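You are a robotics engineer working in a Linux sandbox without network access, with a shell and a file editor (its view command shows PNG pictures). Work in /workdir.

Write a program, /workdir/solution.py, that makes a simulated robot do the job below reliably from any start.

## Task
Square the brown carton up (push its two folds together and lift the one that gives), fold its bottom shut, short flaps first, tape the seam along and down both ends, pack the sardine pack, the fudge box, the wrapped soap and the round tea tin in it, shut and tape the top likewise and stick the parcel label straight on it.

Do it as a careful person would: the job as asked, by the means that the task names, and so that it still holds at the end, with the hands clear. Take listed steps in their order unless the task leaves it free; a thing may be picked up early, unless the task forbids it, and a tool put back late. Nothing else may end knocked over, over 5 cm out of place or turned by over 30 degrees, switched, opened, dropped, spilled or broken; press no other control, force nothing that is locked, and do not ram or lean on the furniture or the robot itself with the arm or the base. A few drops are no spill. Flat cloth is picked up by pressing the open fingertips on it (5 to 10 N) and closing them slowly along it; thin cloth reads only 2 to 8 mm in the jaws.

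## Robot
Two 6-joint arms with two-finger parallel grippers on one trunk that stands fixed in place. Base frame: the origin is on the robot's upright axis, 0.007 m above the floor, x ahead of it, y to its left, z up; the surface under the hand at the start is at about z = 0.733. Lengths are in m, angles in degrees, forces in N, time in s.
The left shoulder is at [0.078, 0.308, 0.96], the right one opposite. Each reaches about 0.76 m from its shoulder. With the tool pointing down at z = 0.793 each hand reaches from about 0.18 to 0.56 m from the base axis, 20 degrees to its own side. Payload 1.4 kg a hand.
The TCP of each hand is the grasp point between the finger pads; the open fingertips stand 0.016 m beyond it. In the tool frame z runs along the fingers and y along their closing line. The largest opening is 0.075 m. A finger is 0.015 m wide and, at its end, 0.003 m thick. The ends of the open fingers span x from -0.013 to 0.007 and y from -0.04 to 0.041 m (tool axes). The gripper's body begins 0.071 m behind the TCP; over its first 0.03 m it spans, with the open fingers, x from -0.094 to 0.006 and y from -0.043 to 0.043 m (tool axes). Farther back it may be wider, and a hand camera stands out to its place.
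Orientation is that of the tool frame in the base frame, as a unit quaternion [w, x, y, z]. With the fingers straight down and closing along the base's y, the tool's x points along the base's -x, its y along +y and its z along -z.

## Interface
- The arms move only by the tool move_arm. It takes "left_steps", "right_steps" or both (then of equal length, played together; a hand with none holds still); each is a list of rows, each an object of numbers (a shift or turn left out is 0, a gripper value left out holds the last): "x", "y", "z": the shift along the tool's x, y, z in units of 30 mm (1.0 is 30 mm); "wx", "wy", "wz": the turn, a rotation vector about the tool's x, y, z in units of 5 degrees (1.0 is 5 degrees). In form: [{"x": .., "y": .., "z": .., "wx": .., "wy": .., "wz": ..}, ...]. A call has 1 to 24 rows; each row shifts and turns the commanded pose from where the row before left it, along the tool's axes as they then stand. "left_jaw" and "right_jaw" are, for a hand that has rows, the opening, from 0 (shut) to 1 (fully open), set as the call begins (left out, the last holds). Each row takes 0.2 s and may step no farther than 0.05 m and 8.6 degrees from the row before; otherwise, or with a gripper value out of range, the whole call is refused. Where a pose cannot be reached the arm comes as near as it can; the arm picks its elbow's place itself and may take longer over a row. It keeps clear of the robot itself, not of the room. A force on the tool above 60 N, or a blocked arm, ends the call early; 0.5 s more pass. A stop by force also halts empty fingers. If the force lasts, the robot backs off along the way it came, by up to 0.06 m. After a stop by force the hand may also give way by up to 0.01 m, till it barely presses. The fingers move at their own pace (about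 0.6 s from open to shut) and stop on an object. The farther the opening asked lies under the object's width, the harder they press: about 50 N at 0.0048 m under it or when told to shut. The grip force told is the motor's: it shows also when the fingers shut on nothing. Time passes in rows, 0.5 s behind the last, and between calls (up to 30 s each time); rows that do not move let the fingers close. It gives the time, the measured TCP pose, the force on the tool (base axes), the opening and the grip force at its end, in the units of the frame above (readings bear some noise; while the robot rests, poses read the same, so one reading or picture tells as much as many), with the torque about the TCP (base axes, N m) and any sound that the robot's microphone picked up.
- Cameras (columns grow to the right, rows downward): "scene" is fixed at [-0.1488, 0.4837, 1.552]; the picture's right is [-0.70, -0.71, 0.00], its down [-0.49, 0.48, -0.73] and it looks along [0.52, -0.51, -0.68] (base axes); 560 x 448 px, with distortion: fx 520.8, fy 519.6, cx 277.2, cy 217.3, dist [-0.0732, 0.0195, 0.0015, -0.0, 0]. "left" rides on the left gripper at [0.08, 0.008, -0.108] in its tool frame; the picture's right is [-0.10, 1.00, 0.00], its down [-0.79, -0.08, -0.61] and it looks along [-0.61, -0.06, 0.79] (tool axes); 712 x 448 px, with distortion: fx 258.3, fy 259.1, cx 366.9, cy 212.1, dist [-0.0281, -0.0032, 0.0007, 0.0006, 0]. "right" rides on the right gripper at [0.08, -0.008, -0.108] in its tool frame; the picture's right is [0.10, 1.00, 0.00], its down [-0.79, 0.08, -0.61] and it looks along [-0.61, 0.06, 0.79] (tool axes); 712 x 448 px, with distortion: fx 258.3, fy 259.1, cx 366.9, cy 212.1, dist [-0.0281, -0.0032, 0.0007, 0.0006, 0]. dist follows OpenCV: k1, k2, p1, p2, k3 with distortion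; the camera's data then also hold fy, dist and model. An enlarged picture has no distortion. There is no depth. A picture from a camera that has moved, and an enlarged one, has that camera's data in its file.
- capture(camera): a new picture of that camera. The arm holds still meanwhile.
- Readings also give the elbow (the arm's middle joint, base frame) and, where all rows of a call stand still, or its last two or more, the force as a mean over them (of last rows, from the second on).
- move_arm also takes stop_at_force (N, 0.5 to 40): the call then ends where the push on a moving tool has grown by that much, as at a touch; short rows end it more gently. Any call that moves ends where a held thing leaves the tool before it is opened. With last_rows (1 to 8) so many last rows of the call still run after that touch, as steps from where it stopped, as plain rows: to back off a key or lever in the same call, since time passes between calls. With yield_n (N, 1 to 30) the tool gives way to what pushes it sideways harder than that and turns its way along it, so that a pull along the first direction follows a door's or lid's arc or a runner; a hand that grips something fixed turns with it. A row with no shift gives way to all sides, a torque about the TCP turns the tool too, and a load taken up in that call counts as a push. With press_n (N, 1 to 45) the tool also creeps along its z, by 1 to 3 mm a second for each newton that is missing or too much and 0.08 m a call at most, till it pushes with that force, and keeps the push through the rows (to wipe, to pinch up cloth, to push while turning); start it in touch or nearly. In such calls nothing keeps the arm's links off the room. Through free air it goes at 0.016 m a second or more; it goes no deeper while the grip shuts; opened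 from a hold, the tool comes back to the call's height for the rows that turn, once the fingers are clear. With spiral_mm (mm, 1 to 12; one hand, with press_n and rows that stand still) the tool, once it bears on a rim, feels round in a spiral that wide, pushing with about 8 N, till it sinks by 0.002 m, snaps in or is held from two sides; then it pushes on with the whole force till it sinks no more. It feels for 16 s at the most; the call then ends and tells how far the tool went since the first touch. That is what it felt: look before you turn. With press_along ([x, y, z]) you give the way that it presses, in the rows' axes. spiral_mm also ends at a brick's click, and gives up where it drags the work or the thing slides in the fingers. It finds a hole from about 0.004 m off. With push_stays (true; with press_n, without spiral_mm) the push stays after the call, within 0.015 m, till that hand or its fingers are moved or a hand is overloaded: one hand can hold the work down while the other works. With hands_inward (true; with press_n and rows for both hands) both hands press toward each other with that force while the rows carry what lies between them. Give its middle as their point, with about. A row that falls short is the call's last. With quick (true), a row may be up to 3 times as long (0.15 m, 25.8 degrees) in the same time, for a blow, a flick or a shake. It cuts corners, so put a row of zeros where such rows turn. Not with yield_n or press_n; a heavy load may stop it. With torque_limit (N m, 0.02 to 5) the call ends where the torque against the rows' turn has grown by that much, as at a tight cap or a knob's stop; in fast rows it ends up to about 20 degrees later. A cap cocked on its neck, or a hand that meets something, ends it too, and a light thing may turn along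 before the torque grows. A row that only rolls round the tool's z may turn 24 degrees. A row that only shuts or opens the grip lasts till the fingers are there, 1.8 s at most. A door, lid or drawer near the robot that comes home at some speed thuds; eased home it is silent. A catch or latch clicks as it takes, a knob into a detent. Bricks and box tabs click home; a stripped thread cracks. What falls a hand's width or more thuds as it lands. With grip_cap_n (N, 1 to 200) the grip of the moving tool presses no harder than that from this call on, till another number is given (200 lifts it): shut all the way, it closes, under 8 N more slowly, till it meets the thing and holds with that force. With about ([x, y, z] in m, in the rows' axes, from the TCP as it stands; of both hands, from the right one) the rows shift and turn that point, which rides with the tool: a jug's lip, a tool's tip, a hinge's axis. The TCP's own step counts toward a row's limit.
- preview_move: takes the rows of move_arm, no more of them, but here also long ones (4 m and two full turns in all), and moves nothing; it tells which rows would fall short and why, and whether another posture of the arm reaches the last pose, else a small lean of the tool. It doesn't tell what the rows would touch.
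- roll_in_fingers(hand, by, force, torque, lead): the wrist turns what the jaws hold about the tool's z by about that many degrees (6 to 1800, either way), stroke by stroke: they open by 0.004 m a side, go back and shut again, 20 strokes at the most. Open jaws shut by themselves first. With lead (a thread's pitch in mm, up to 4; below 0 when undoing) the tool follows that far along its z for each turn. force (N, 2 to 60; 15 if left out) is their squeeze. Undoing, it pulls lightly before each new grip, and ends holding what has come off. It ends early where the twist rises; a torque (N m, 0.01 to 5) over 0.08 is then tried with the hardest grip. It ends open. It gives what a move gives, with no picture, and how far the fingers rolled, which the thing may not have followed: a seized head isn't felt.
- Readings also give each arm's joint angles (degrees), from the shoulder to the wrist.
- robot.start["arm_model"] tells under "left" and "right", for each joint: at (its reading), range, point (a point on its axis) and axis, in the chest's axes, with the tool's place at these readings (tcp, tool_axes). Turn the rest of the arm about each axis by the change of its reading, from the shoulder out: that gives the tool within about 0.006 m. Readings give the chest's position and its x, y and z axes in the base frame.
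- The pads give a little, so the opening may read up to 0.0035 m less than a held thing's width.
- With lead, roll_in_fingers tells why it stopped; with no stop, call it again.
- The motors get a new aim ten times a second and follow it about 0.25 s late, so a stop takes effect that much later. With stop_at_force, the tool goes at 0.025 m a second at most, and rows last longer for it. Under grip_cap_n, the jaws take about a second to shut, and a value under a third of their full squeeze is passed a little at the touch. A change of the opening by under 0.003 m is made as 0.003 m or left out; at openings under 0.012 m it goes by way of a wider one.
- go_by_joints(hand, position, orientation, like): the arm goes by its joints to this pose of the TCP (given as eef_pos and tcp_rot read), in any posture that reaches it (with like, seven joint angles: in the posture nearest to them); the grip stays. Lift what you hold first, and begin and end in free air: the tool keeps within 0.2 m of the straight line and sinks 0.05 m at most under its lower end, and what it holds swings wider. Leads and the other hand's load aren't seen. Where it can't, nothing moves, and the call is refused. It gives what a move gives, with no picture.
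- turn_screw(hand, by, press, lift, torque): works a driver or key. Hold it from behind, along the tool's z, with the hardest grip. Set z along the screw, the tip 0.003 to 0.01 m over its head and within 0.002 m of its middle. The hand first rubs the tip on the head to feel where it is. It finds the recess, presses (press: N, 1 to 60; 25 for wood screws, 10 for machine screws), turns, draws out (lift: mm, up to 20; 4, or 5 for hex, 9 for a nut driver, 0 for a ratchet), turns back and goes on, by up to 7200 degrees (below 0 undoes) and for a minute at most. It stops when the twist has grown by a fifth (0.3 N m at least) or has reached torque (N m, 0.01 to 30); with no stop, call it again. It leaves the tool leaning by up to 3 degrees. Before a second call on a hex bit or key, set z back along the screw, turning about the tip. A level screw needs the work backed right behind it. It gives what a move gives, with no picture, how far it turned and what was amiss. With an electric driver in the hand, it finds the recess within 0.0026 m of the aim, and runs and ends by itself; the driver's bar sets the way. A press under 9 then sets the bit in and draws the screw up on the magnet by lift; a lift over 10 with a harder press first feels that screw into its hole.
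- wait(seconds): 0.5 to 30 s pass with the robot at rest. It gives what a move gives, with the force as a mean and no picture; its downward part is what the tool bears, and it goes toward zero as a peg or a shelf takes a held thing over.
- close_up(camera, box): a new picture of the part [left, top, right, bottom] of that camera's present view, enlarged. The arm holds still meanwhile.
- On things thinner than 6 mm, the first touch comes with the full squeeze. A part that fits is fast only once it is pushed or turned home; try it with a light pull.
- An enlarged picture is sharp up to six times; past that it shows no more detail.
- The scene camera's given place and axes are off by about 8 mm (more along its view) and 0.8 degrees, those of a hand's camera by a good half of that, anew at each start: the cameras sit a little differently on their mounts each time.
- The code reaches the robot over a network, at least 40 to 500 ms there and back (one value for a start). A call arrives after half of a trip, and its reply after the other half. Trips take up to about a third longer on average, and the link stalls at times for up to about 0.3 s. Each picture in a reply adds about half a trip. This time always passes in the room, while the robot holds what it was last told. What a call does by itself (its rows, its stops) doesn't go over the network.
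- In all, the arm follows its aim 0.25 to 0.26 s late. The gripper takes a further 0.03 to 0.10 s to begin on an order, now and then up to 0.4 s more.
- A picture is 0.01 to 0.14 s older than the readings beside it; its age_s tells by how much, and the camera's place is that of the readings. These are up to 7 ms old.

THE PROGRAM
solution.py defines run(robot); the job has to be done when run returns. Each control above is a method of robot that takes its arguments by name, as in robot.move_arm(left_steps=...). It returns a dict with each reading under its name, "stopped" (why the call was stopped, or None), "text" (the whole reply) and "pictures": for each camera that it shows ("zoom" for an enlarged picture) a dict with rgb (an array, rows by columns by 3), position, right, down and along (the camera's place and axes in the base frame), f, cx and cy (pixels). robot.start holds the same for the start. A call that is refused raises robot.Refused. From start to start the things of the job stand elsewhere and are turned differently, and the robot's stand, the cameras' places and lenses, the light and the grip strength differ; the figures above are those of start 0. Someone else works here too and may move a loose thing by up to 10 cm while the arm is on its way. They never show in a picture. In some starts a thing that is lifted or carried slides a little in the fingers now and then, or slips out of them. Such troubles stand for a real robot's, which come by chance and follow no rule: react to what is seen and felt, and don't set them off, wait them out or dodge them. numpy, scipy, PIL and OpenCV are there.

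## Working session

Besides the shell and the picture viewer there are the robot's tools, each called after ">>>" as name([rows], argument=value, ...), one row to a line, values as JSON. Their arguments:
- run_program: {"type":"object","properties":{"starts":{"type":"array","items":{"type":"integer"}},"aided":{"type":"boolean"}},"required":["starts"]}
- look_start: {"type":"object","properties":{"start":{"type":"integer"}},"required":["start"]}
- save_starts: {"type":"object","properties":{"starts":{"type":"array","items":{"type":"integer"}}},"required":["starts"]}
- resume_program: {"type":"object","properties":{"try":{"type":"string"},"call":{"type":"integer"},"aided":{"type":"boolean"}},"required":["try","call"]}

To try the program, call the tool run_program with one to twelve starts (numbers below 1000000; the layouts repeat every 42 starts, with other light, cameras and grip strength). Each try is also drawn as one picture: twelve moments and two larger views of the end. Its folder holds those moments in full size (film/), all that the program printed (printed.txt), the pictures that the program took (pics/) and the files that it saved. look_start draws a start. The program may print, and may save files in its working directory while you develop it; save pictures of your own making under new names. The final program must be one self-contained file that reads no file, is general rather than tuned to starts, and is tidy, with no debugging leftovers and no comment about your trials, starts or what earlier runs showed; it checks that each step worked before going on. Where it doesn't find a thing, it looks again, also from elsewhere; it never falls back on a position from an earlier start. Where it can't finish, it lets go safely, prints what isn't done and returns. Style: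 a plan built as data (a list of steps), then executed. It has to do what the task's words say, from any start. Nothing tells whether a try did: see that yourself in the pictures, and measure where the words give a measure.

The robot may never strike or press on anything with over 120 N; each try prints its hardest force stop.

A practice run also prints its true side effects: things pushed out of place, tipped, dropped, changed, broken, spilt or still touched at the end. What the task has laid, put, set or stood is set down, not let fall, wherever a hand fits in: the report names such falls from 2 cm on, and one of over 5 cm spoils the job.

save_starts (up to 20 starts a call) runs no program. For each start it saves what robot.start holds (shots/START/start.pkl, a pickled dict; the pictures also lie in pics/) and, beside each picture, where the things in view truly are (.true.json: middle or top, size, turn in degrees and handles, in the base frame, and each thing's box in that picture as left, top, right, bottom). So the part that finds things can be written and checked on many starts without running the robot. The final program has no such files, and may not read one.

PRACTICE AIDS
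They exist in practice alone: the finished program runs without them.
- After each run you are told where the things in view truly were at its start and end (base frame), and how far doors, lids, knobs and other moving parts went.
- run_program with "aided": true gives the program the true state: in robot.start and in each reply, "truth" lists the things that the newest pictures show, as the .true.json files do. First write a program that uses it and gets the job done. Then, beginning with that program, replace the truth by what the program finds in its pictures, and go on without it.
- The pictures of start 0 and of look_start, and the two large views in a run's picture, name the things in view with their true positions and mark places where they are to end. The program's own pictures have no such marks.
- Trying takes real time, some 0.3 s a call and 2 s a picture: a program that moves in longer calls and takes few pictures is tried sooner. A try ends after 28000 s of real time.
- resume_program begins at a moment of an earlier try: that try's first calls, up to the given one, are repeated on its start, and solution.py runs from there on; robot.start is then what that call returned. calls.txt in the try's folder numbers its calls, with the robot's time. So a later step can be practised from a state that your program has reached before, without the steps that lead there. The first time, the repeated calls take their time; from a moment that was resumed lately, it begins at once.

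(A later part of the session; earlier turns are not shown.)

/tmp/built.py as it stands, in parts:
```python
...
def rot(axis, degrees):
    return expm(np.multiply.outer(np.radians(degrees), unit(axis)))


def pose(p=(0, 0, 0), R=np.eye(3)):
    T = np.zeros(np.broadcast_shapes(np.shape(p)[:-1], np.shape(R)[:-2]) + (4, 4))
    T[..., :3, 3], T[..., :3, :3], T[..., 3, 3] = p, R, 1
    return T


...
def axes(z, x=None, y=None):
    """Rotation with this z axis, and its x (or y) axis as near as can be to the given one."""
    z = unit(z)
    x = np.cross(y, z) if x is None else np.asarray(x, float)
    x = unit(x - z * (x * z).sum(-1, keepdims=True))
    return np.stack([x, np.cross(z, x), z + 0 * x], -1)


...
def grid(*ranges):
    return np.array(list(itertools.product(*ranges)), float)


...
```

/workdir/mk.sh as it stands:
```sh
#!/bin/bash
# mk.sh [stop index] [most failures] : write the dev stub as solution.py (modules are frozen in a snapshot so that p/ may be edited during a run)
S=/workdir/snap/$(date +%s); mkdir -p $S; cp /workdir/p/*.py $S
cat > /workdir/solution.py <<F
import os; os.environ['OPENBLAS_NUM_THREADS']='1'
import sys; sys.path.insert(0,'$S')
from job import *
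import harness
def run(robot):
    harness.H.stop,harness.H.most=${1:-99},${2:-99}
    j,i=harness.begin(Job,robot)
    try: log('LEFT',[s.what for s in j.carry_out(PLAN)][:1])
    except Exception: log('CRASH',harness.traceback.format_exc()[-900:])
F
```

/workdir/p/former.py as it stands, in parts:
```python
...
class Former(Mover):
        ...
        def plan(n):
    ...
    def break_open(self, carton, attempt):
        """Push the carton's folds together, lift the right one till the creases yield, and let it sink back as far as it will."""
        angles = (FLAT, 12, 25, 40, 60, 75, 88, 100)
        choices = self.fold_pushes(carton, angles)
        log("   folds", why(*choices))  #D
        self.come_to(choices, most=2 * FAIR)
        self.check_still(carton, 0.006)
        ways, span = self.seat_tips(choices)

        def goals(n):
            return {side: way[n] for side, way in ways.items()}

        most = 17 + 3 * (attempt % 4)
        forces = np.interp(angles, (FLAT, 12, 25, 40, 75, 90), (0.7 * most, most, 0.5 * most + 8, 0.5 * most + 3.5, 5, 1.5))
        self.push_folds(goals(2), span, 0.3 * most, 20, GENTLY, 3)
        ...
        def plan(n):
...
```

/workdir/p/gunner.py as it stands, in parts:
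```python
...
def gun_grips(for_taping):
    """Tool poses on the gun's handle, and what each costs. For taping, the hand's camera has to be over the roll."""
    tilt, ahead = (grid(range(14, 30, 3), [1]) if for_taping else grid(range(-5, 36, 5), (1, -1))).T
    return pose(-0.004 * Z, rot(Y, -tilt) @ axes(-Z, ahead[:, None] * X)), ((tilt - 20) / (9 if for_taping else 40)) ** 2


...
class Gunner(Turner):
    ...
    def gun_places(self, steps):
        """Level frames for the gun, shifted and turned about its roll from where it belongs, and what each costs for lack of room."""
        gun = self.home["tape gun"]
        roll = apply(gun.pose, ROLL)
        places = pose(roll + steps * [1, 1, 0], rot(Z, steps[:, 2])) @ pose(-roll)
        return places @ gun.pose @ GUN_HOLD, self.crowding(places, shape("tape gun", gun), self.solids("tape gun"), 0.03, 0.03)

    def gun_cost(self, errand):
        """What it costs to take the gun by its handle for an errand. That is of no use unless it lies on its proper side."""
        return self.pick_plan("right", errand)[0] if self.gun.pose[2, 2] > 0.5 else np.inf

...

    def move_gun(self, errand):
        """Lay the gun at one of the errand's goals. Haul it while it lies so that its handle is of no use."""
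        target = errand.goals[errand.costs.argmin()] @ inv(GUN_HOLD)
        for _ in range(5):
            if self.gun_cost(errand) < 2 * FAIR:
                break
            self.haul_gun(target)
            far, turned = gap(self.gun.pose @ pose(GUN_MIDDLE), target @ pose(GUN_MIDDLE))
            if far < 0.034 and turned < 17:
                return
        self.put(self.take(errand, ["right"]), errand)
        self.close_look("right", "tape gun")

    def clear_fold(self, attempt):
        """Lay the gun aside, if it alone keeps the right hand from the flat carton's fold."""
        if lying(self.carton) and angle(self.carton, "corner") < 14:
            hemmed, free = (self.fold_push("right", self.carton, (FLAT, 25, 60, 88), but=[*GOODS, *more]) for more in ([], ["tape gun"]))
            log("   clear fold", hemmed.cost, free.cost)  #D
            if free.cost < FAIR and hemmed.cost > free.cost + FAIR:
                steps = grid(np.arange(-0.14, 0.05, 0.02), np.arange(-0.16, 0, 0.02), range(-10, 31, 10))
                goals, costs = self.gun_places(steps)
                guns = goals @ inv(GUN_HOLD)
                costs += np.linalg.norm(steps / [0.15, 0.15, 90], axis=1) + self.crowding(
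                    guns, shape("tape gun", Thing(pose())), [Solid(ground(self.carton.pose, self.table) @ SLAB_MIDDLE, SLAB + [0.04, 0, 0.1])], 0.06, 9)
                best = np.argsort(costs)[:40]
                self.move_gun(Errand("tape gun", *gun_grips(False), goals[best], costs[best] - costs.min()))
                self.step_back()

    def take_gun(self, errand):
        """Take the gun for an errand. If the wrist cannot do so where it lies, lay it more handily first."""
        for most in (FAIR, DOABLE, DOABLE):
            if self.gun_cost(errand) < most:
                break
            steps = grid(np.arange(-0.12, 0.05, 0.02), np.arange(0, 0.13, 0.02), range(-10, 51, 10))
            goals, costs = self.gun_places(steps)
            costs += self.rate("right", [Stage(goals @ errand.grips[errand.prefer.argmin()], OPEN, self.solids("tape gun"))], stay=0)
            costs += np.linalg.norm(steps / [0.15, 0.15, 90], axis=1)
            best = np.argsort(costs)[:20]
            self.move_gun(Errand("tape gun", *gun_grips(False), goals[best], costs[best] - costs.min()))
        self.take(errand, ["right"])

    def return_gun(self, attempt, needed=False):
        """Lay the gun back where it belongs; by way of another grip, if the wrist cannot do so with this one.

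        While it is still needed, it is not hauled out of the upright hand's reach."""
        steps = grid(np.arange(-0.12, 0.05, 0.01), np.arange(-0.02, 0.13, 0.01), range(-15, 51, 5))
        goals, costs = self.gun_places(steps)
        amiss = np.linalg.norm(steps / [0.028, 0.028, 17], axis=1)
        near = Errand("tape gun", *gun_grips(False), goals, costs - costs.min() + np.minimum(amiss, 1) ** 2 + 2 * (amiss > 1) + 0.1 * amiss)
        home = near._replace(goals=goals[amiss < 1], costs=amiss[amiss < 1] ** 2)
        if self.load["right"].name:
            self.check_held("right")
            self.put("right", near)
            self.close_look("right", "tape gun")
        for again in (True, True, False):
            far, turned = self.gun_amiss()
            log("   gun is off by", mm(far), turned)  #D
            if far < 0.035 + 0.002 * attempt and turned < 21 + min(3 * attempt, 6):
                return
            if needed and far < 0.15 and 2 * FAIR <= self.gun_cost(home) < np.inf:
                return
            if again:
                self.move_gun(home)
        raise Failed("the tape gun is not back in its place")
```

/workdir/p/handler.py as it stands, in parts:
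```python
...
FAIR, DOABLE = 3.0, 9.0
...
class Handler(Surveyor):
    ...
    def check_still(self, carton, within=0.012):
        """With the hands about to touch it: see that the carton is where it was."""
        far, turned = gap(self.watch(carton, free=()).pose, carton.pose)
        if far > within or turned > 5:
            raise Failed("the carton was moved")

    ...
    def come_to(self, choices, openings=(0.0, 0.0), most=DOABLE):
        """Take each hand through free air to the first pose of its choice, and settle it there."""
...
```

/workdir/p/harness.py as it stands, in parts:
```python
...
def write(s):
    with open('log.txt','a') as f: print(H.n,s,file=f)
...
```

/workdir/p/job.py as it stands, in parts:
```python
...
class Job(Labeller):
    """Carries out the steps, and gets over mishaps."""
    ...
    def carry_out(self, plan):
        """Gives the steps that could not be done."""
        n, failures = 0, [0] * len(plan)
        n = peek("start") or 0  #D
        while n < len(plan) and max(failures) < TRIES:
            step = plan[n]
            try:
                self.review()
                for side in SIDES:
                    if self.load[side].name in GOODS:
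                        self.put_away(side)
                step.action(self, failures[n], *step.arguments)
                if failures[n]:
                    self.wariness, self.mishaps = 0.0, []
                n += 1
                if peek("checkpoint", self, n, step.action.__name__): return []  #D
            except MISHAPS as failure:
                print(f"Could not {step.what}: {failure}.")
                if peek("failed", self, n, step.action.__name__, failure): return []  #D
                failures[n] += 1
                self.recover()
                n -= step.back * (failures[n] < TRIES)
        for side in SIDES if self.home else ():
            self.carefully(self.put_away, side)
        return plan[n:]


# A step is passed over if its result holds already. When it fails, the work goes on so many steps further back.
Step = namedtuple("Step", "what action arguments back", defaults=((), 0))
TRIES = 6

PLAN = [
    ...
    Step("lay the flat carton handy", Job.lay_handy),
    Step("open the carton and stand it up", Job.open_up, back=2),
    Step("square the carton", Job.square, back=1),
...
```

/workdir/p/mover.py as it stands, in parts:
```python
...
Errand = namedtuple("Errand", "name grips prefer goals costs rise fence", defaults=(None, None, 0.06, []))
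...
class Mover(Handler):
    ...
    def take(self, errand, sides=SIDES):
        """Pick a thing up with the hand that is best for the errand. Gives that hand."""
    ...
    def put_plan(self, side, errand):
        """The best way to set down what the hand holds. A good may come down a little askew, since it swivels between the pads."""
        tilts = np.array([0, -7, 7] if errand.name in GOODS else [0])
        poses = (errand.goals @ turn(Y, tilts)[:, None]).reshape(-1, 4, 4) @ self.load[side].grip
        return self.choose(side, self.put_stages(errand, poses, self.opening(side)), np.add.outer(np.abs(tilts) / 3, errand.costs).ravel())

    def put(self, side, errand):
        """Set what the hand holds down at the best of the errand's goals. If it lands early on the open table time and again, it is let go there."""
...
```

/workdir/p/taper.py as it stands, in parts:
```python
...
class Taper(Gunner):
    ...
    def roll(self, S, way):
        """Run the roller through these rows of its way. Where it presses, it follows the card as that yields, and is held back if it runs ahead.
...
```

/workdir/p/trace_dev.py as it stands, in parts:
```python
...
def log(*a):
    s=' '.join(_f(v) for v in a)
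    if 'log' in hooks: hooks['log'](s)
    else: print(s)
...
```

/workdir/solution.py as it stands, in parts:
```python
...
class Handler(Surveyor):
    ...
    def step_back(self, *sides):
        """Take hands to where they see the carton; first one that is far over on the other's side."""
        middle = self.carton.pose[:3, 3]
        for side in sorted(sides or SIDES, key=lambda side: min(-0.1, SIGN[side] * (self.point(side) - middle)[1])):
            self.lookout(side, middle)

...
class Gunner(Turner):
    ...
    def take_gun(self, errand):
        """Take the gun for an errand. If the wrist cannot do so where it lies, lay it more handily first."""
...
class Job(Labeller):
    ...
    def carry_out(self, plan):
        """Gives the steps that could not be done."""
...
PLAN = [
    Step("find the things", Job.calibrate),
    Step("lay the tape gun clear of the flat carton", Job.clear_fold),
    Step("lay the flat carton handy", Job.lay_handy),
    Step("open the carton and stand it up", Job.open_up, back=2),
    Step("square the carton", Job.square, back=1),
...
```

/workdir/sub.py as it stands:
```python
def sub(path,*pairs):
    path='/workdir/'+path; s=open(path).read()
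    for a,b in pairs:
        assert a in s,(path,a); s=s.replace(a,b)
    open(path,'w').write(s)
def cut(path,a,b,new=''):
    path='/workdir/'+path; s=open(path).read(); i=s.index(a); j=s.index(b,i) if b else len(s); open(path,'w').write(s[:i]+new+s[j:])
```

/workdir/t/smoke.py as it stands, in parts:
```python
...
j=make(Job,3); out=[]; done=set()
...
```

```bash
cd /workdir; grep -h "  folds " runs/1[23]*/log.txt | grep -o "right [0-9.]*\|left [0-9.]*" | sort -k2 -n | tr '\n' ';'; echo; grep -l "  folds .*\(right\|left\) [3-9]" runs/1[23]*/log.txt | tr '\n' ' '; echo; grep -n "attempt" p/*.py | grep -v "def \|^p/harness" | cut -c1-170; sed -n 98,135p p/taper.py
```

```text
left 2.52;right 2.55;right 2.55;right 2.84;right 2.84;left 2.98;right 2.98;left 3;left 3.01;left 3.01;left 3.02;left 3.11;left 3.12;left 3.18;left 3.2;left 3.2;right 3.57;left 3.58;right 3.77;right 3.82;right 3.86;right 3.98;right 4.56;right 4.64;right 5.19;right 5.3;right 5.93;right 9.39;right 9.44;right 10.5;
runs/128_start66/log.txt runs/128_start68/log.txt runs/129_start108/log.txt runs/129_start110/log.txt runs/129_start151/log.txt runs/130_start151/log.txt runs/131_start150/log.txt runs/133_start220/log.txt runs/133_start234/log.txt runs/134_start235/log.txt runs/134_start276/log.txt runs/134_start318/log.txt runs/135_start277/log.txt runs/135_start360/log.txt 
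p/closer.py:183:            self.spread(LONG, end, 5 if attempt else 8)
p/closer.py:185:                self.square(attempt)
p/closer.py:207:            if flap_angles(self.watch(), SHORT, end).min() < 60 - 3 * attempt:
p/closer.py:270:        if flap_angles(carton, LONG, end).min() < AJAR - min(attempt, 3):
p/former.py:249:        most = 17 + 3 * (attempt % 4)
p/former.py:371:        return cheapest_of(np.add.outer(cost + np.random.default_rng(attempt).uniform(0, 0.7, len(cost)), DETOURS[:, 2]).ravel(), plan, most)[1]
p/former.py:402:        cartons, choice = self.stand_plan(carton, self.joints("right") if held else None, attempt)
p/former.py:419:                self.break_open(self.carton, attempt)
p/former.py:422:            held = abs(self.carton.pose[2, 0]) < 0.07 and attempt % 3 < 2 and self.raise_walls(self.carton)
p/former.py:423:            self.stand(self.carton, attempt, held)
p/former.py:451:        return cheapest_of(cost + np.random.default_rng(attempt).uniform(0, 0.5, len(cost)), plan, 4)[1]
p/former.py:459:        cartons, walls, choices = self.square_plan(carton, attempt)
p/former.py:461:            carton = self.stand(carton, attempt)
p/former.py:462:            cartons, walls, choices = self.square_plan(carton, attempt)
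p/former.py:471:        if abs(angle(self.watch(), "corner") - 90.5) > 3 + 0.7 * attempt:
p/gunner.py:157:            if far < 0.035 + 0.002 * attempt and turned < 21 + min(3 * attempt, 6):
p/handler.py:139:        for attempt in range(3):
p/handler.py:140:            for side in free if attempt else ():
p/handler.py:141:                self.lookout(side, middle, 0.3 + 0.12 * attempt, 0.3 - 0.1 * attempt)
p/handler.py:142:            views = self.look(around=None if attempt else middle + 1.2 * (corners(shape("carton", guesses[0])) - middle))
p/handler.py:151:            if seen.score > 0.5 - 0.05 * attempt:
p/labeller.py:37:        for attempt in range(2):
p/labeller.py:38:            if attempt:
p/packer.py:70:        self.spread(WALLS, "top", 10 if attempt else 16)
p/packer.py:71:        if attempt:
p/packer.py:76:        if attempt:
p/survey.py:74:        target = np.array([0.45, (-0.2, -0.35, -0.05)[attempt % 3], self.table])
p/survey.py:76:            self.lookout(side, target, 0.55, 0.25 - 0.1 * (attempt % 2))
p/survey.py:85:        shots = self.overview(attempt)
p/taper.py:72:        elif self.gun_amiss()[0] > 0.1 and attempt < 2:
p/taper.py:74:        self.set_handy(attempt, yaw=TAPING, further_cost=cost)
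p/taper.py:127:        if flap_angles(carton, LONG, end).min() < 78 - 3 * attempt:
p/turner.py:91:        cost[0] -= slack + attempt ** 2
p/turner.py:103:        self.set_handy(attempt, 0.6 if self.packed else 2.5, further_cost=cost)
p/turner.py:123:        cost, (cartons, choices) = cheapest_of(np.repeat(cost, 2) + np.random.default_rng(attempt).uniform(0, 0.3, 2 * len(cost)), plan, 10)
        stuck = True
        for first, last, once, twice in stretches:
            way = TAPE_WAY[first:last + 1]
            self.roll(S, way)
            log("   rips", self.sounds.count("rip"), "of", once)  #D
            firm, lacking = way[np.abs(way[:, 3:] - way[-1, 3:]).max(1) < 1] * [1, 1, 1, 1.25, 1.4], self.sounds.count("rip") < once
            on_wall = np.abs(firm[:, 3:4]) > 1
            for _ in range(2):
                if lacking:
                    firm, self.sounds = firm + np.where(on_wall, [0, 0.003, 0, 0, 0], firm * [0.025, 0, 0, 0, 0]), ""
                    self.roll(S, [*(np.where(on_wall, 1, [1, 1, 1, -1, 1]) * firm)[::-1], *firm])
                    log("   again", self.sounds.count("rip"))  #D
                    lacking = self.sounds.count("rip") < twice
            stuck, self.sounds = stuck and not lacking, ""
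        return stuck

    def tape(self, attempt, end):
        """Press the long flaps shut, and lay tape up one end of the carton, along the seam and down the other end."""
        self.shut.discard(end)
        if not self.load["right"].name:
            self.take_gun(self.taping())
        for _ in range(2):
            way, first, second = self.tape_plan(self.watch(free=["left"]), inv(self.load["right"].thing.pose))
            log("   tape", why(way, first, second))  #D
            self.come_to([way, first], (None, OPEN))
            self.check_held("right")
        self.move({"left": pose(0.035 * Z) @ first.poses[1]}, 0.05)
        self.creep({"left": first.poses[1]}, 0.005, 2, loose={"left": Z}, speed=GENTLY, push={"left": -20 * Z})
        carton = self.watch(bent(self.carton, {(wall, end): 90 for wall in WALLS}), free=())
        if flap_angles(carton, LONG, end).min() < 78 - 3 * attempt:
            raise Failed("the long flaps did not go down")
        S, self.things["carton"] = seam_frame(carton), bent(carton, {(wall, end): 90 for wall in WALLS})
        self.shut.add(end)
        self.load["right"] = self.load["right"]._replace(point=self.load["right"].thing.pose[:3, 3])
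        self.sounds = ""
        stuck = self.lay_tape(S, UP_WALL, OVER_EDGE, FIRST_HALF)
        self.ease(*SIDES, right=-6 * Z)
        self.move({"left": first.poses[0]}, 0.05)
```

```bash
cd /workdir; for r in runs/12[4-9]_start* runs/13[0-5]_start*; do [ -f $r/log.txt ] || continue; s=${r##*start}; grep -h -A1 "gun is off by" $r/log.txt | grep "pick tape\|haul" | head -1 | awk -v l=$((s%42)) '{print l, $2, $5, $6}'; done | sort -n | tr '\n' ';'; cat > e1.py <<'E'
from sub import *
sub('p/gunner.py',
 ('''For taping, the hand's camera has to be over the roll."""''', '''For taping, the hand's camera has to be over the roll.

    A steeply tilted hand goes less deep, or its body would come down on the handle's end."""'''),
 ("""    return pose(-0.004 * Z, rot(Y, -tilt) @ axes(-Z, ahead[:, None] * X)), ((tilt""",
  """    shallow = pose(np.outer(0.0012 * np.minimum(0, 27 - tilt * ahead), Z))
    return pose(-0.004 * Z, rot(Y, -tilt) @ axes(-Z, ahead[:, None] * X)) @ shallow, ((tilt"""),
 ('''    def move_gun(self, errand):
        """Lay the gun at one of the errand's goals. Haul it while it lies so that its handle is of no use."""''',
  '''    def gun_returns(self):
        """The errands of laying the gun in its place, and of laying it there or else somewhere near."""
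        steps = grid(np.arange(-0.12, 0.05, 0.01), np.arange(-0.02, 0.13, 0.01), range(-15, 51, 5))
        goals, costs = self.gun_places(steps)
        amiss = np.linalg.norm(steps / [0.028, 0.028, 17], axis=1)
        near = Errand("tape gun", *gun_grips(False), goals, costs - costs.min() + np.minimum(amiss, 1) ** 2 + 2 * (amiss > 1) + 0.1 * amiss)
        return near._replace(goals=goals[amiss < 1], costs=amiss[amiss < 1] ** 2), near

    def move_gun(self, errand, most=2 * FAIR):
        """Lay the gun at one of the errand's goals. Haul it for as long as carrying it by its handle would cost more than this."""'''),
 ("""            if self.gun_cost(errand) < 2 * FAIR:
                break
            self.haul_gun""", """            if self.gun_cost(errand) < most:
                break
            self.haul_gun"""),
 ("""        self.put(self.take(errand, ["right"]), errand)
""", """        self.take(errand, ["right"])
        self.put("right", errand if self.put_plan("right", errand).cost < DOABLE else self.gun_returns()[1])
"""),
 ("""        While it is still needed, it is not hauled out of the upright hand's reach.\"\"\"
        steps = grid(np.arange(-0.12, 0.05, 0.01), np.arange(-0.02, 0.13, 0.01), range(-15, 51, 5))
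        goals, costs = self.gun_places(steps)
        amiss = np.linalg.norm(steps / [0.028, 0.028, 17], axis=1)
        near = Errand("tape gun", *gun_grips(False), goals, costs - costs.min() + np.minimum(amiss, 1) ** 2 + 2 * (amiss > 1) + 0.1 * amiss)
        home = near._replace(goals=goals[amiss < 1], costs=amiss[amiss < 1] ** 2)
""", """        While it is still needed, it is not taken to a place at the end of the arm's reach.\"\"\"
        home, near = self.gun_returns()
"""),
 ("        for again in (True, True, False):", "        for most in (FAIR / 2 if attempt % 2 else 2 * FAIR, FAIR / 2, None):"),
 ("2 * FAIR <= self.gun_cost(home) < np.inf", "0.6 * FAIR < self.gun_cost(home) < np.inf"),
 ("""            if again:
                self.move_gun(home)""", """            if most:
                self.move_gun(home, most)"""),
 ('''    def clear_fold(self, attempt):
        """Lay the gun aside, if it alone keeps the right hand from the flat carton's fold."""''',
  '''    def clear_fold(self, attempt, settled=False):
        """Lay the gun aside, if it alone keeps the right hand from the flat carton's fold; once the carton's place is settled, also if it only adds to that."""'''),
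 ("            if free.cost < FAIR and hemmed.cost > free.cost + FAIR:", "            if hemmed.cost > max(FAIR, free.cost + 1) if settled else free.cost < min(FAIR, hemmed.cost - FAIR):"))
sub('p/former.py', ("self.come_to(choices, most=2 * FAIR)\n        self.check_still(carton, 0.006)", "self.come_to(choices, most=1.6 * FAIR)\n        self.check_still(carton, 0.006)"))
sub('p/job.py',
 ("""    Step("open the carton and stand it up", Job.open_up, back=2),""", """    Step("see that the tape gun is still clear of it", Job.clear_fold, [True]),
    Step("open the carton and stand it up", Job.open_up, back=3, tries=9),"""),
 ("""Step = namedtuple("Step", "what action arguments back", defaults=((), 0))
TRIES = 6
""", """Step = namedtuple("Step", "what action arguments back tries", defaults=((), 0, 6))
"""),
 ("while n < len(plan) and max(failures) < TRIES:", "while n < len(plan) and failures[n] < plan[n].tries:"),
 ("(failures[n] < TRIES)", "(failures[n] < step.tries)"))
E
PYTHONPATH=. python3 e1.py; grep -n TRIES p/*.py t/smoke.py; grep -h "  folds .*right [3-9]" runs/128_start68/log.txt runs/129_start110/log.txt runs/133_start220/log.txt runs/1*_start151/log.txt runs/134_start235/log.txt| cut -c1-200; grep -h "clear fold" runs/13[345]*/log.txt | awk '$4>2.5{printf "%s/%s ", $4,$5}'
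```

```text
6 pick ((r 0.1));6 pick ((r 0.1));6 pick ((r 0.1));10 pick ((r 0.1));10 pick ((r 0.2));13 pick ((r 0.1));13 pick ((r 0.1));14 pick ((r 0.1));14 pick ((r 0.1));15 pick ((r 0.4));15 pick ((r 0.5));16 pick ((r 0.1));16 pick ((r 0.1));18 pick ((r 0.1));18 pick ((r 0.1));19 pick ((r 0.1));19 pick ((r 0.1));19 pick ((r 0.1));25 haul 0) ((r;25 haul 0) ((r;25 haul 0) ((r;25 haul 0) ((r;25 haul 0) ((r;26 pick ((r 0.1));26 pick ((r 0.1));26 pick ((r 0.2));32 pick ((r 0.6));33 pick ((r 2.2));36 pick ((r 0.1));39 pick ((r 0.1));156    folds ((left 3.01 margin 19 lack [0 0.5 0.5 0.5 0.5 0.5 0.5 0.5 0.5 0.5 0] q [-43 63 -20 -5 -2 -59]) (right 3.57 margin 5 lack [0 0 0 0 0 0 0 0 0 0 0] q [-47 73 -55 67 35 -51]))
208    folds ((l 1.5) (right 3.82 margin 3 lack [0 0 0 0 0 0 0 0 0 0 0] q [-46 72 -53 68 36 -53]))
201    folds ((l 1.6) (right 3.77 margin 5 lack [0 0.1 0.3 0 0 0 0 0 0 0 0] q [-46 70 -49 65 35 -53]))
2.88/2.65 2.89/2.89 3.82/2.19 49.7/35.4 5.91/1.9 2.59/1.95 6.05/6.02 12.7/1.99 2.79/2.56 5.55/1.87 2.72/1.98 44.1/39.1 17.4/2.96 6.14/6.14 131/131 2.58/1.95 10.5/2.49 
```

```bash
cd /workdir; grep -n "def taping" -A8 p/taper.py | cut -c1-200; ./mk.sh 6 10; python3 - <<'E'
s=open('solution.py').read()
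s=s.replace("    try: log('LEFT',[s.what for s in j.carry_out(PLAN)][:1])","""    hard=any('carton' in t['name'] and 'flap' not in t['name'] and 'wall' not in t['name'] and 'middle' in t and t['middle'][0]<.32 and t['middle'][1]<-.33 for t in robot.start['truth']) if isinstance(robot.start['truth'],list) else False
    def get(j,a):
        if not j.load['right'].name: j.take_gun(Errand('tape gun',*gun_grips(True)))
        j.step_back('right')
    G=[PLAN[0],Step('get',get),Step('down',Job.return_gun,[True]),Step('get',get),Step('back',Job.return_gun)]
    try: log('LEFT',[s.what for s in j.carry_out(PLAN if hard else G)][:1])""")
open('solution.py','w').write(s)
E
python3 - <<'E'
import json,glob
print(json.dumps(json.load(open(sorted(glob.glob('/workdir/shots/24/pics/*scene.true.json'))[0])))[:500])
E
grep -n "truth" p/harness.py | cut -c1-220; cd t; OPENBLAS_NUM_THREADS=1 timeout 300 python3 smoke.py 2>&1 | tail -20
```

```text
36:    def taping(self):
37-        """The errand of taking the gun in a grip that reaches all along the seam."""
38-        grips, prefer = gun_grips(True)
39-        stages = [Stage(gun @ GUN_HOLD @ grips @ turn(Y, slid), 0, ()) for gun in gun_poses(seam_frame(self.carton), TAPE_WAY) for slid in (-3, 3)]
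40-        prefer = prefer + np.minimum(2 * self.rate("right", stages, stay=0), DOABLE)
41-        return Errand("tape gun", grips, prefer - prefer.min())
42-
43-    def hold_for(self, S, moments, opening, choices):
44-        """The left hand's best way to press on the shut carton while the gun passes."""
1:"""development harness: logging, truth comparison, overlays, checkpoints for resume"""
11:    for t in r.get('truth',[]): H.T[t['name'].replace('brown carton ','')]=dict(t,n=H.n)
39:def truth(tag='',name='carton'):
73:    job.look(); truth('at failure'); return H.fails>=H.most
75:    H.job=job; trace_dev.hooks.update(log=write,call=on_call,fit=on_fit,seen=on_seen,truth=truth,held=on_held,checkpoint=checkpoint,failed=on_failed,start=lambda:H.index); r=job.robot.start; index=0; name=''
clear_fold ok; lay_handy ok; open_up: the left hand lacks reach or room; square ok; crease_short ok; set_for_folding ok; fold_short ok; fold_long ok; set_for_taping ok; tape: the tape did not stick all along; return_gun ok; turn_over ok; 
 pack CRASH ['pack:96', 'look_inside:27'] 'NoneType' object is not subscriptable
; take_label: the jaws shut on something thicker than the label; 
 lay_label CRASH ['lay_label:91', 'label_way:16'] 'NoneType' object has no attribute 'pose'
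; 
 press_label CRASH ['press_label:124', 'refit:106', 'fit:167'] object of type 'NoneType' has no len()
; the jaws missed the tape gun; the jaws missed the tape gun; the jaws missed the tape gun; haul okTraceback (most recent call last):
  File "<stdin>", line 2, in <module>
IndexError: list index out of range
```

```bash
cd /workdir; f=$(find shots -name "*scene*.true.json" | head -1); head -c 420 $f; echo; python3 - <<'E'
import re
s=open('solution.py').read()
s=re.sub(r"    hard=.*\n","    hard=any(t['name']=='parcel label' and t['middle'][1]<-.2 for t in robot.start['truth'])\n",s)
open('solution.py','w').write(s); print(s)
E
grep -o '"name": "parcel label"[^}]*' $f | head -2; python3 -c "
import json,sys
d=json.load(open('$f')); d=d if isinstance(d,list) else list(d.values())[0]
print([t for t in d if t['name']=='parcel label'])"
```

```text
{"time_s": 0.0, "things": [{"name": "brown carton", "centre": [0.308, -0.283, 0.743], "size": [0.24, 0.101, 0.004], "yaw": -82.0, "tilt": 0, "foot_top_z": [0.741, 0.745]}, {"name": "sardine pack", "centre": [0.36, 0.131, 0.754], "size": [0.102, 0.055, 0.026], "yaw": 136.0, "tilt": 0, "foot_top_z": [0.741, 0.767], "box": [175, 154, 216, 175]}, {"name": "brown carton inside", "top": [0.264, -0.289, 0.83], "size": [0.22
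import os; os.environ['OPENBLAS_NUM_THREADS']='1'
import sys; sys.path.insert(0,'/workdir/snap/1799163464')
from job import *
import harness
def run(robot):
    harness.H.stop,harness.H.most=6,10
    j,i=harness.begin(Job,robot)
    hard=any(t['name']=='parcel label' and t['middle'][1]<-.2 for t in robot.start['truth'])
    def get(j,a):
        if not j.load['right'].name: j.take_gun(Errand('tape gun',*gun_grips(True)))
        j.step_back('right')
    G=[PLAN[0],Step('get',get),Step('down',Job.return_gun,[True]),Step('get',get),Step('back',Job.return_gun)]
    try: log('LEFT',[s.what for s in j.carry_out(PLAN if hard else G)][:1])
    except Exception: log('CRASH',harness.traceback.format_exc()[-900:])

"name": "parcel label", "centre": [0.537, -0.078, 0.816], "size": [0.076, 0.114, 0.0], "yaw": -112.0, "tilt": 0, "foot_top_z": [0.816, 0.817], "box": [278, 150, 317, 174]Traceback (most recent call last):
  File "<string>", line 4, in <module>
    print([t for t in d if t['name']=='parcel label'])
                      ^
TypeError: 'float' object is not iterable
```

```bash
cd /workdir; sed -i "s/t\['middle'\]\[1\]<-.2 for t in robot.start\['truth'\])/t['centre'][1]<-.2 for t in robot.start['truth']); harness.H.stop=6 if hard else 99/; s/Step('back',Job.return_gun)\]/Step('back',Job.return_gun)]; G+=G[3:]*2/" solution.py; python3 -c "import ast;ast.parse(open('solution.py').read())"; grep -n "hard=\|G=" solution.py
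```

```text
8:    hard=any(t['name']=='parcel label' and t['centre'][1]<-.2 for t in robot.start['truth']); harness.H.stop=6 if hard else 99
12:    G=[PLAN[0],Step('get',get),Step('down',Job.return_gun,[True]),Step('get',get),Step('back',Job.return_gun)]; G+=G[3:]*2
```

>>> run_program(starts=[402,276,318,411,33,201,403,277,404,405], aided=true)

```text
start 402: the program ran to its end; ended at 1053 s after 620 calls; force stops 0; side effects: none; picture: runs/137_start402/film.png
truly, at the start (base frame, m): brown carton middle [0.293, -0.375, 0.737], turned -125.0 degrees; sardine pack middle [0.378, 0.081, 0.748], turned 76.0 degrees; brown carton inside top [0.257, -0.35, 0.824], turned -125.0 degrees; fudge box middle [0.251, -0.143, 0.752], turned -20.0 degrees; wrapped soap middle [0.444, -0.12, 0.748], turned -28.0 degrees; round tea tin middle [0.348, -0.191, 0.756], turned -135.0 degrees; parcel label middle [0.517, -0.227, 0.81], turned -134.0 degrees; brown carton left top flap middle [0.387, -0.398, 0.744], turned to 0.0 degrees (shut 90.0, open 0.0); brown carton front top flap middle [0.37, -0.429, 0.737], turned to 0.0 degrees (shut 90.0, open 0.0); brown carton left wall middle [0.313, -0.347, 0.744], turned to 2.0 degrees (shut 90.0, open 0.0); brown carton back top flap middle [0.274, -0.569, 0.747], turned to 0.0 degrees (shut 90.0, open 0.0); brown carton back wall middle [0.197, -0.515, 0.747], turned to 178.0 degrees (shut 90.0, open 0.0); brown carton left bottom flap middle [0.239, -0.295, 0.744], turned to 0.0 degrees (shut 90.0, open 0.0); brown carton front bottom flap middle [0.216, -0.322, 0.737], turned to 0.0 degrees (shut 90.0, open 0.0); brown carton back bottom flap middle [0.12, -0.462, 0.747], turned to 0.0 degrees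 (shut 90.0, open 0.0); brown carton right bottom flap middle [0.103, -0.493, 0.74], turned to -0.0 degrees (shut 90.0, open 0.0)
truly, at the end (base frame, m): brown carton middle [0.253, -0.277, 0.872], turned -66.0 degrees; sardine pack middle [0.378, 0.081, 0.748], turned 76.0 degrees; brown carton inside top [0.333, -0.243, 0.916], turned -66.0 degrees; fudge box middle [0.326, -0.002, 0.752], turned 0.0 degrees; wrapped soap middle [0.456, -0.076, 0.748], turned -44.0 degrees; round tea tin middle [0.523, -0.449, 0.756], turned 123.0 degrees; parcel label middle [0.517, -0.227, 0.81], turned -134.0 degrees; brown carton front bottom flap middle [0.253, -0.277, 0.966], turned to 0.0 degrees (shut 90.0, open 0.0); brown carton right bottom flap middle [0.381, -0.354, 0.962], turned to -0.7 degrees (shut 90.0, open 0.0); brown carton left bottom flap middle [0.285, -0.131, 0.962], turned to 1.3 degrees (shut 90.0, open 0.0); brown carton right wall middle [0.381, -0.354, 0.872], turned to 90.4 degrees (shut 90.0, open 0.0); brown carton back bottom flap middle [0.412, -0.207, 0.966], turned to -0.4 degrees (shut 90.0, open 0.0); brown carton left wall middle [0.284, -0.13, 0.872], turned to 90.4 degrees (shut 90.0, open 0.0); brown carton front top flap middle [0.254, -0.277, 0.778], turned to 0.9 degrees (shut 90.0, open 0.0); brown carton back wall middle [0.412, -0.207, 0.872], turned to 89.6 degrees (shut 90.0, open 0.0); brown carton right top flap middle [0.381, -0.353, 0.782], turned to 0.9 degrees (shut 90.0, open 0.0)
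truly, parts that move: brown carton left top flap turns from 90 (shut) to 0 (open) degrees: 0 at the start, 0 to 6.7 on the way, 1.4 at the end; brown carton front top flap turns from 90 (shut) to 0 (open) degrees: 0 at the start, 0 to 1.3 on the way, 0.9 at the end; brown carton left wall turns from 90 (shut) to 0 (open) degrees: 2 at the start, 2 to 135 on the way, 90.4 at the end; brown carton back top flap turns from 90 (shut) to 0 (open) degrees: 0 at the start, 0 to 1.2 on the way, 1.2 at the end; brown carton back wall turns from 90 (shut) to 0 (open) degrees: 178 at the start, 45 to 178 on the way, 89.6 at the end; brown carton left bottom flap turns from 90 (shut) to 0 (open) degrees: 0 at the start, 0 to 1.5 on the way, 1.3 at the end; brown carton front bottom flap turns from 90 (shut) to 0 (open) degrees: 0 at the start, 0 to 0.1 on the way, 0 at the end; brown carton back bottom flap turns from 90 (shut) to 0 (open) degrees: 0 at the start, -8.1 to 0.4 on the way, -0.4 at the end
Could not lay the flat carton handy: the fingers met something on their way to the fudge box.
Could not open the carton and stand it up: a pose was out of reach.
Could not open the carton and stand it up: a pose was out of reach.
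Could not open the carton and stand it up: the left hand lacks reach or room.

start 276: the program ran to its end; ended at 1207 s after 548 calls; force stops 0; side effects: none; picture: runs/137_start276/film.png
truly, at the start (base frame, m): brown carton middle [0.293, -0.375, 0.737], turned -125.0 degrees; sardine pack middle [0.378, 0.081, 0.748], turned 76.0 degrees; brown carton inside top [0.257, -0.35, 0.824], turned -125.0 degrees; fudge box middle [0.251, -0.143, 0.752], turned -20.0 degrees; wrapped soap middle [0.444, -0.119, 0.748], turned -28.0 degrees; round tea tin middle [0.348, -0.191, 0.756], turned -135.0 degrees; parcel label middle [0.517, -0.227, 0.81], turned -134.0 degrees; brown carton left wall middle [0.313, -0.346, 0.744], turned to 2.0 degrees (shut 90.0, open 0.0); brown carton left bottom flap middle [0.239, -0.295, 0.744], turned to 0.0 degrees (shut 90.0, open 0.0); brown carton front bottom flap middle [0.216, -0.322, 0.737], turned to 0.0 degrees (shut 90.0, open 0.0); brown carton left top flap middle [0.387, -0.398, 0.744], turned to 0.0 degrees (shut 90.0, open 0.0); brown carton front top flap middle [0.371, -0.429, 0.737], turned to 0.0 degrees (shut 90.0, open 0.0); brown carton back wall middle [0.197, -0.515, 0.747], turned to 178.0 degrees (shut 90.0, open 0.0); brown carton back bottom flap middle [0.12, -0.462, 0.747], turned to 0.0 degrees (shut 90.0, open 0.0); brown carton back top flap middle [0.274, -0.568, 0.747], turned to 0.0 degrees (shut 90.0, open 0.0); brown carton right wall middle [0.177, -0.544, 0.74], turned to 2.0 degrees (shut 90.0, open 0.0)
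truly, at the end (base frame, m): brown carton middle [0.252, -0.279, 0.872], turned -67.0 degrees; sardine pack middle [0.378, 0.081, 0.748], turned 76.0 degrees; brown carton inside top [0.332, -0.245, 0.916], turned -67.0 degrees; fudge box middle [0.327, -0.002, 0.752], turned 0.0 degrees; wrapped soap middle [0.447, -0.079, 0.748], turned -46.0 degrees; round tea tin middle [0.524, -0.451, 0.756], turned 123.0 degrees; parcel label middle [0.517, -0.227, 0.81], turned -134.0 degrees; brown carton front bottom flap middle [0.252, -0.279, 0.966], turned to 0.2 degrees (shut 90.0, open 0.0); brown carton right bottom flap middle [0.38, -0.357, 0.962], turned to -1.4 degrees (shut 90.0, open 0.0); brown carton left bottom flap middle [0.283, -0.132, 0.962], turned to 0.3 degrees (shut 90.0, open 0.0); brown carton right wall middle [0.38, -0.356, 0.872], turned to 90.6 degrees (shut 90.0, open 0.0); brown carton back bottom flap middle [0.413, -0.207, 0.966], turned to -4.0 degrees (shut 90.0, open 0.0); brown carton left wall middle [0.283, -0.132, 0.872], turned to 90.6 degrees (shut 90.0, open 0.0); brown carton front top flap middle [0.253, -0.279, 0.778], turned to 1.2 degrees (shut 90.0, open 0.0); brown carton back wall middle [0.411, -0.209, 0.872], turned to 89.4 degrees (shut 90.0, open 0.0); brown carton right top flap middle [0.38, -0.356, 0.782], turned to 0.4 degrees (shut 90.0, open 0.0)
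truly, parts that move: brown carton left wall turns from 90 (shut) to 0 (open) degrees: 2 at the start, 2 to 134.7 on the way, 90.6 at the end; brown carton left bottom flap turns from 90 (shut) to 0 (open) degrees: 0 at the start, 0 to 0.3 on the way, 0.3 at the end; brown carton front bottom flap turns from 90 (shut) to 0 (open) degrees: 0 at the start, 0 to 0.2 on the way, 0.2 at the end; brown carton left top flap turns from 90 (shut) to 0 (open) degrees: 0 at the start, -0.1 to 8.1 on the way, 1.1 at the end; brown carton front top flap turns from 90 (shut) to 0 (open) degrees: 0 at the start, 0 to 1.8 on the way, 1.2 at the end; brown carton back wall turns from 90 (shut) to 0 (open) degrees: 178 at the start, 45.3 to 178 on the way, 89.4 at the end; brown carton back bottom flap turns from 90 (shut) to 0 (open) degrees: 0 at the start, -14.7 to 1.1 on the way, -4 at the end; brown carton back top flap turns from 90 (shut) to 0 (open) degrees: 0 at the start, -0.1 to 1.8 on the way, 1.8 at the end
Could not lay the flat carton handy: a pose was out of reach.
Could not open the carton and stand it up: a pose was out of reach.

start 318: the program ran to its end; ended at 728 s after 450 calls; force stops 0; side effects: none; picture: runs/137_start318/film.png
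truly, at the start (base frame, m): brown carton middle [0.293, -0.375, 0.737], turned -125.0 degrees; sardine pack middle [0.378, 0.081, 0.748], turned 76.0 degrees; brown carton inside top [0.257, -0.35, 0.824], turned -125.0 degrees; fudge box middle [0.251, -0.143, 0.752], turned -20.0 degrees; wrapped soap middle [0.444, -0.12, 0.748], turned -28.0 degrees; round tea tin middle [0.348, -0.191, 0.756], turned -135.0 degrees; parcel label middle [0.517, -0.227, 0.81], turned -134.0 degrees; brown carton left wall middle [0.313, -0.347, 0.744], turned to 2.0 degrees (shut 90.0, open 0.0); brown carton left bottom flap middle [0.239, -0.295, 0.744], turned to 0.0 degrees (shut 90.0, open 0.0); brown carton front bottom flap middle [0.216, -0.322, 0.737], turned to 0.0 degrees (shut 90.0, open 0.0); brown carton left top flap middle [0.387, -0.398, 0.744], turned to 0.0 degrees (shut 90.0, open 0.0); brown carton front top flap middle [0.37, -0.429, 0.737], turned to 0.0 degrees (shut 90.0, open 0.0); brown carton back wall middle [0.197, -0.515, 0.747], turned to 178.0 degrees (shut 90.0, open 0.0); brown carton back bottom flap middle [0.12, -0.462, 0.747], turned to 0.0 degrees (shut 90.0, open 0.0); label feeder middle [0.536, -0.245, 0.773], turned -134.0 degrees; brown carton back top flap middle [0.274, -0.569, 0.747], turned to 0.0 degrees (shut 90.0, open 0.0)
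truly, at the end (base frame, m): brown carton middle [0.245, -0.28, 0.872], turned -70.0 degrees; sardine pack middle [0.378, 0.081, 0.748], turned 76.0 degrees; brown carton inside top [0.326, -0.25, 0.916], turned -70.0 degrees; fudge box middle [0.326, -0.004, 0.752], turned 0.0 degrees; wrapped soap middle [0.451, -0.077, 0.748], turned -45.0 degrees; round tea tin middle [0.526, -0.451, 0.756], turned 126.0 degrees; parcel label middle [0.517, -0.227, 0.81], turned -134.0 degrees; brown carton front bottom flap middle [0.245, -0.279, 0.966], turned to 0.6 degrees (shut 90.0, open 0.0); brown carton right bottom flap middle [0.368, -0.364, 0.962], turned to -1.2 degrees (shut 90.0, open 0.0); brown carton left bottom flap middle [0.284, -0.135, 0.962], turned to 1.4 degrees (shut 90.0, open 0.0); brown carton back bottom flap middle [0.408, -0.217, 0.966], turned to -1.4 degrees (shut 90.0, open 0.0); brown carton right wall middle [0.368, -0.363, 0.872], turned to 90.8 degrees (shut 90.0, open 0.0); brown carton left wall middle [0.284, -0.134, 0.872], turned to 90.8 degrees (shut 90.0, open 0.0); brown carton front top flap middle [0.246, -0.279, 0.778], turned to 1.2 degrees (shut 90.0, open 0.0); brown carton back wall middle [0.407, -0.217, 0.872], turned to 89.2 degrees (shut 90.0, open 0.0); brown carton right top flap middle [0.368, -0.363, 0.782], turned to -0.0 degrees (shut 90.0, open 0.0)
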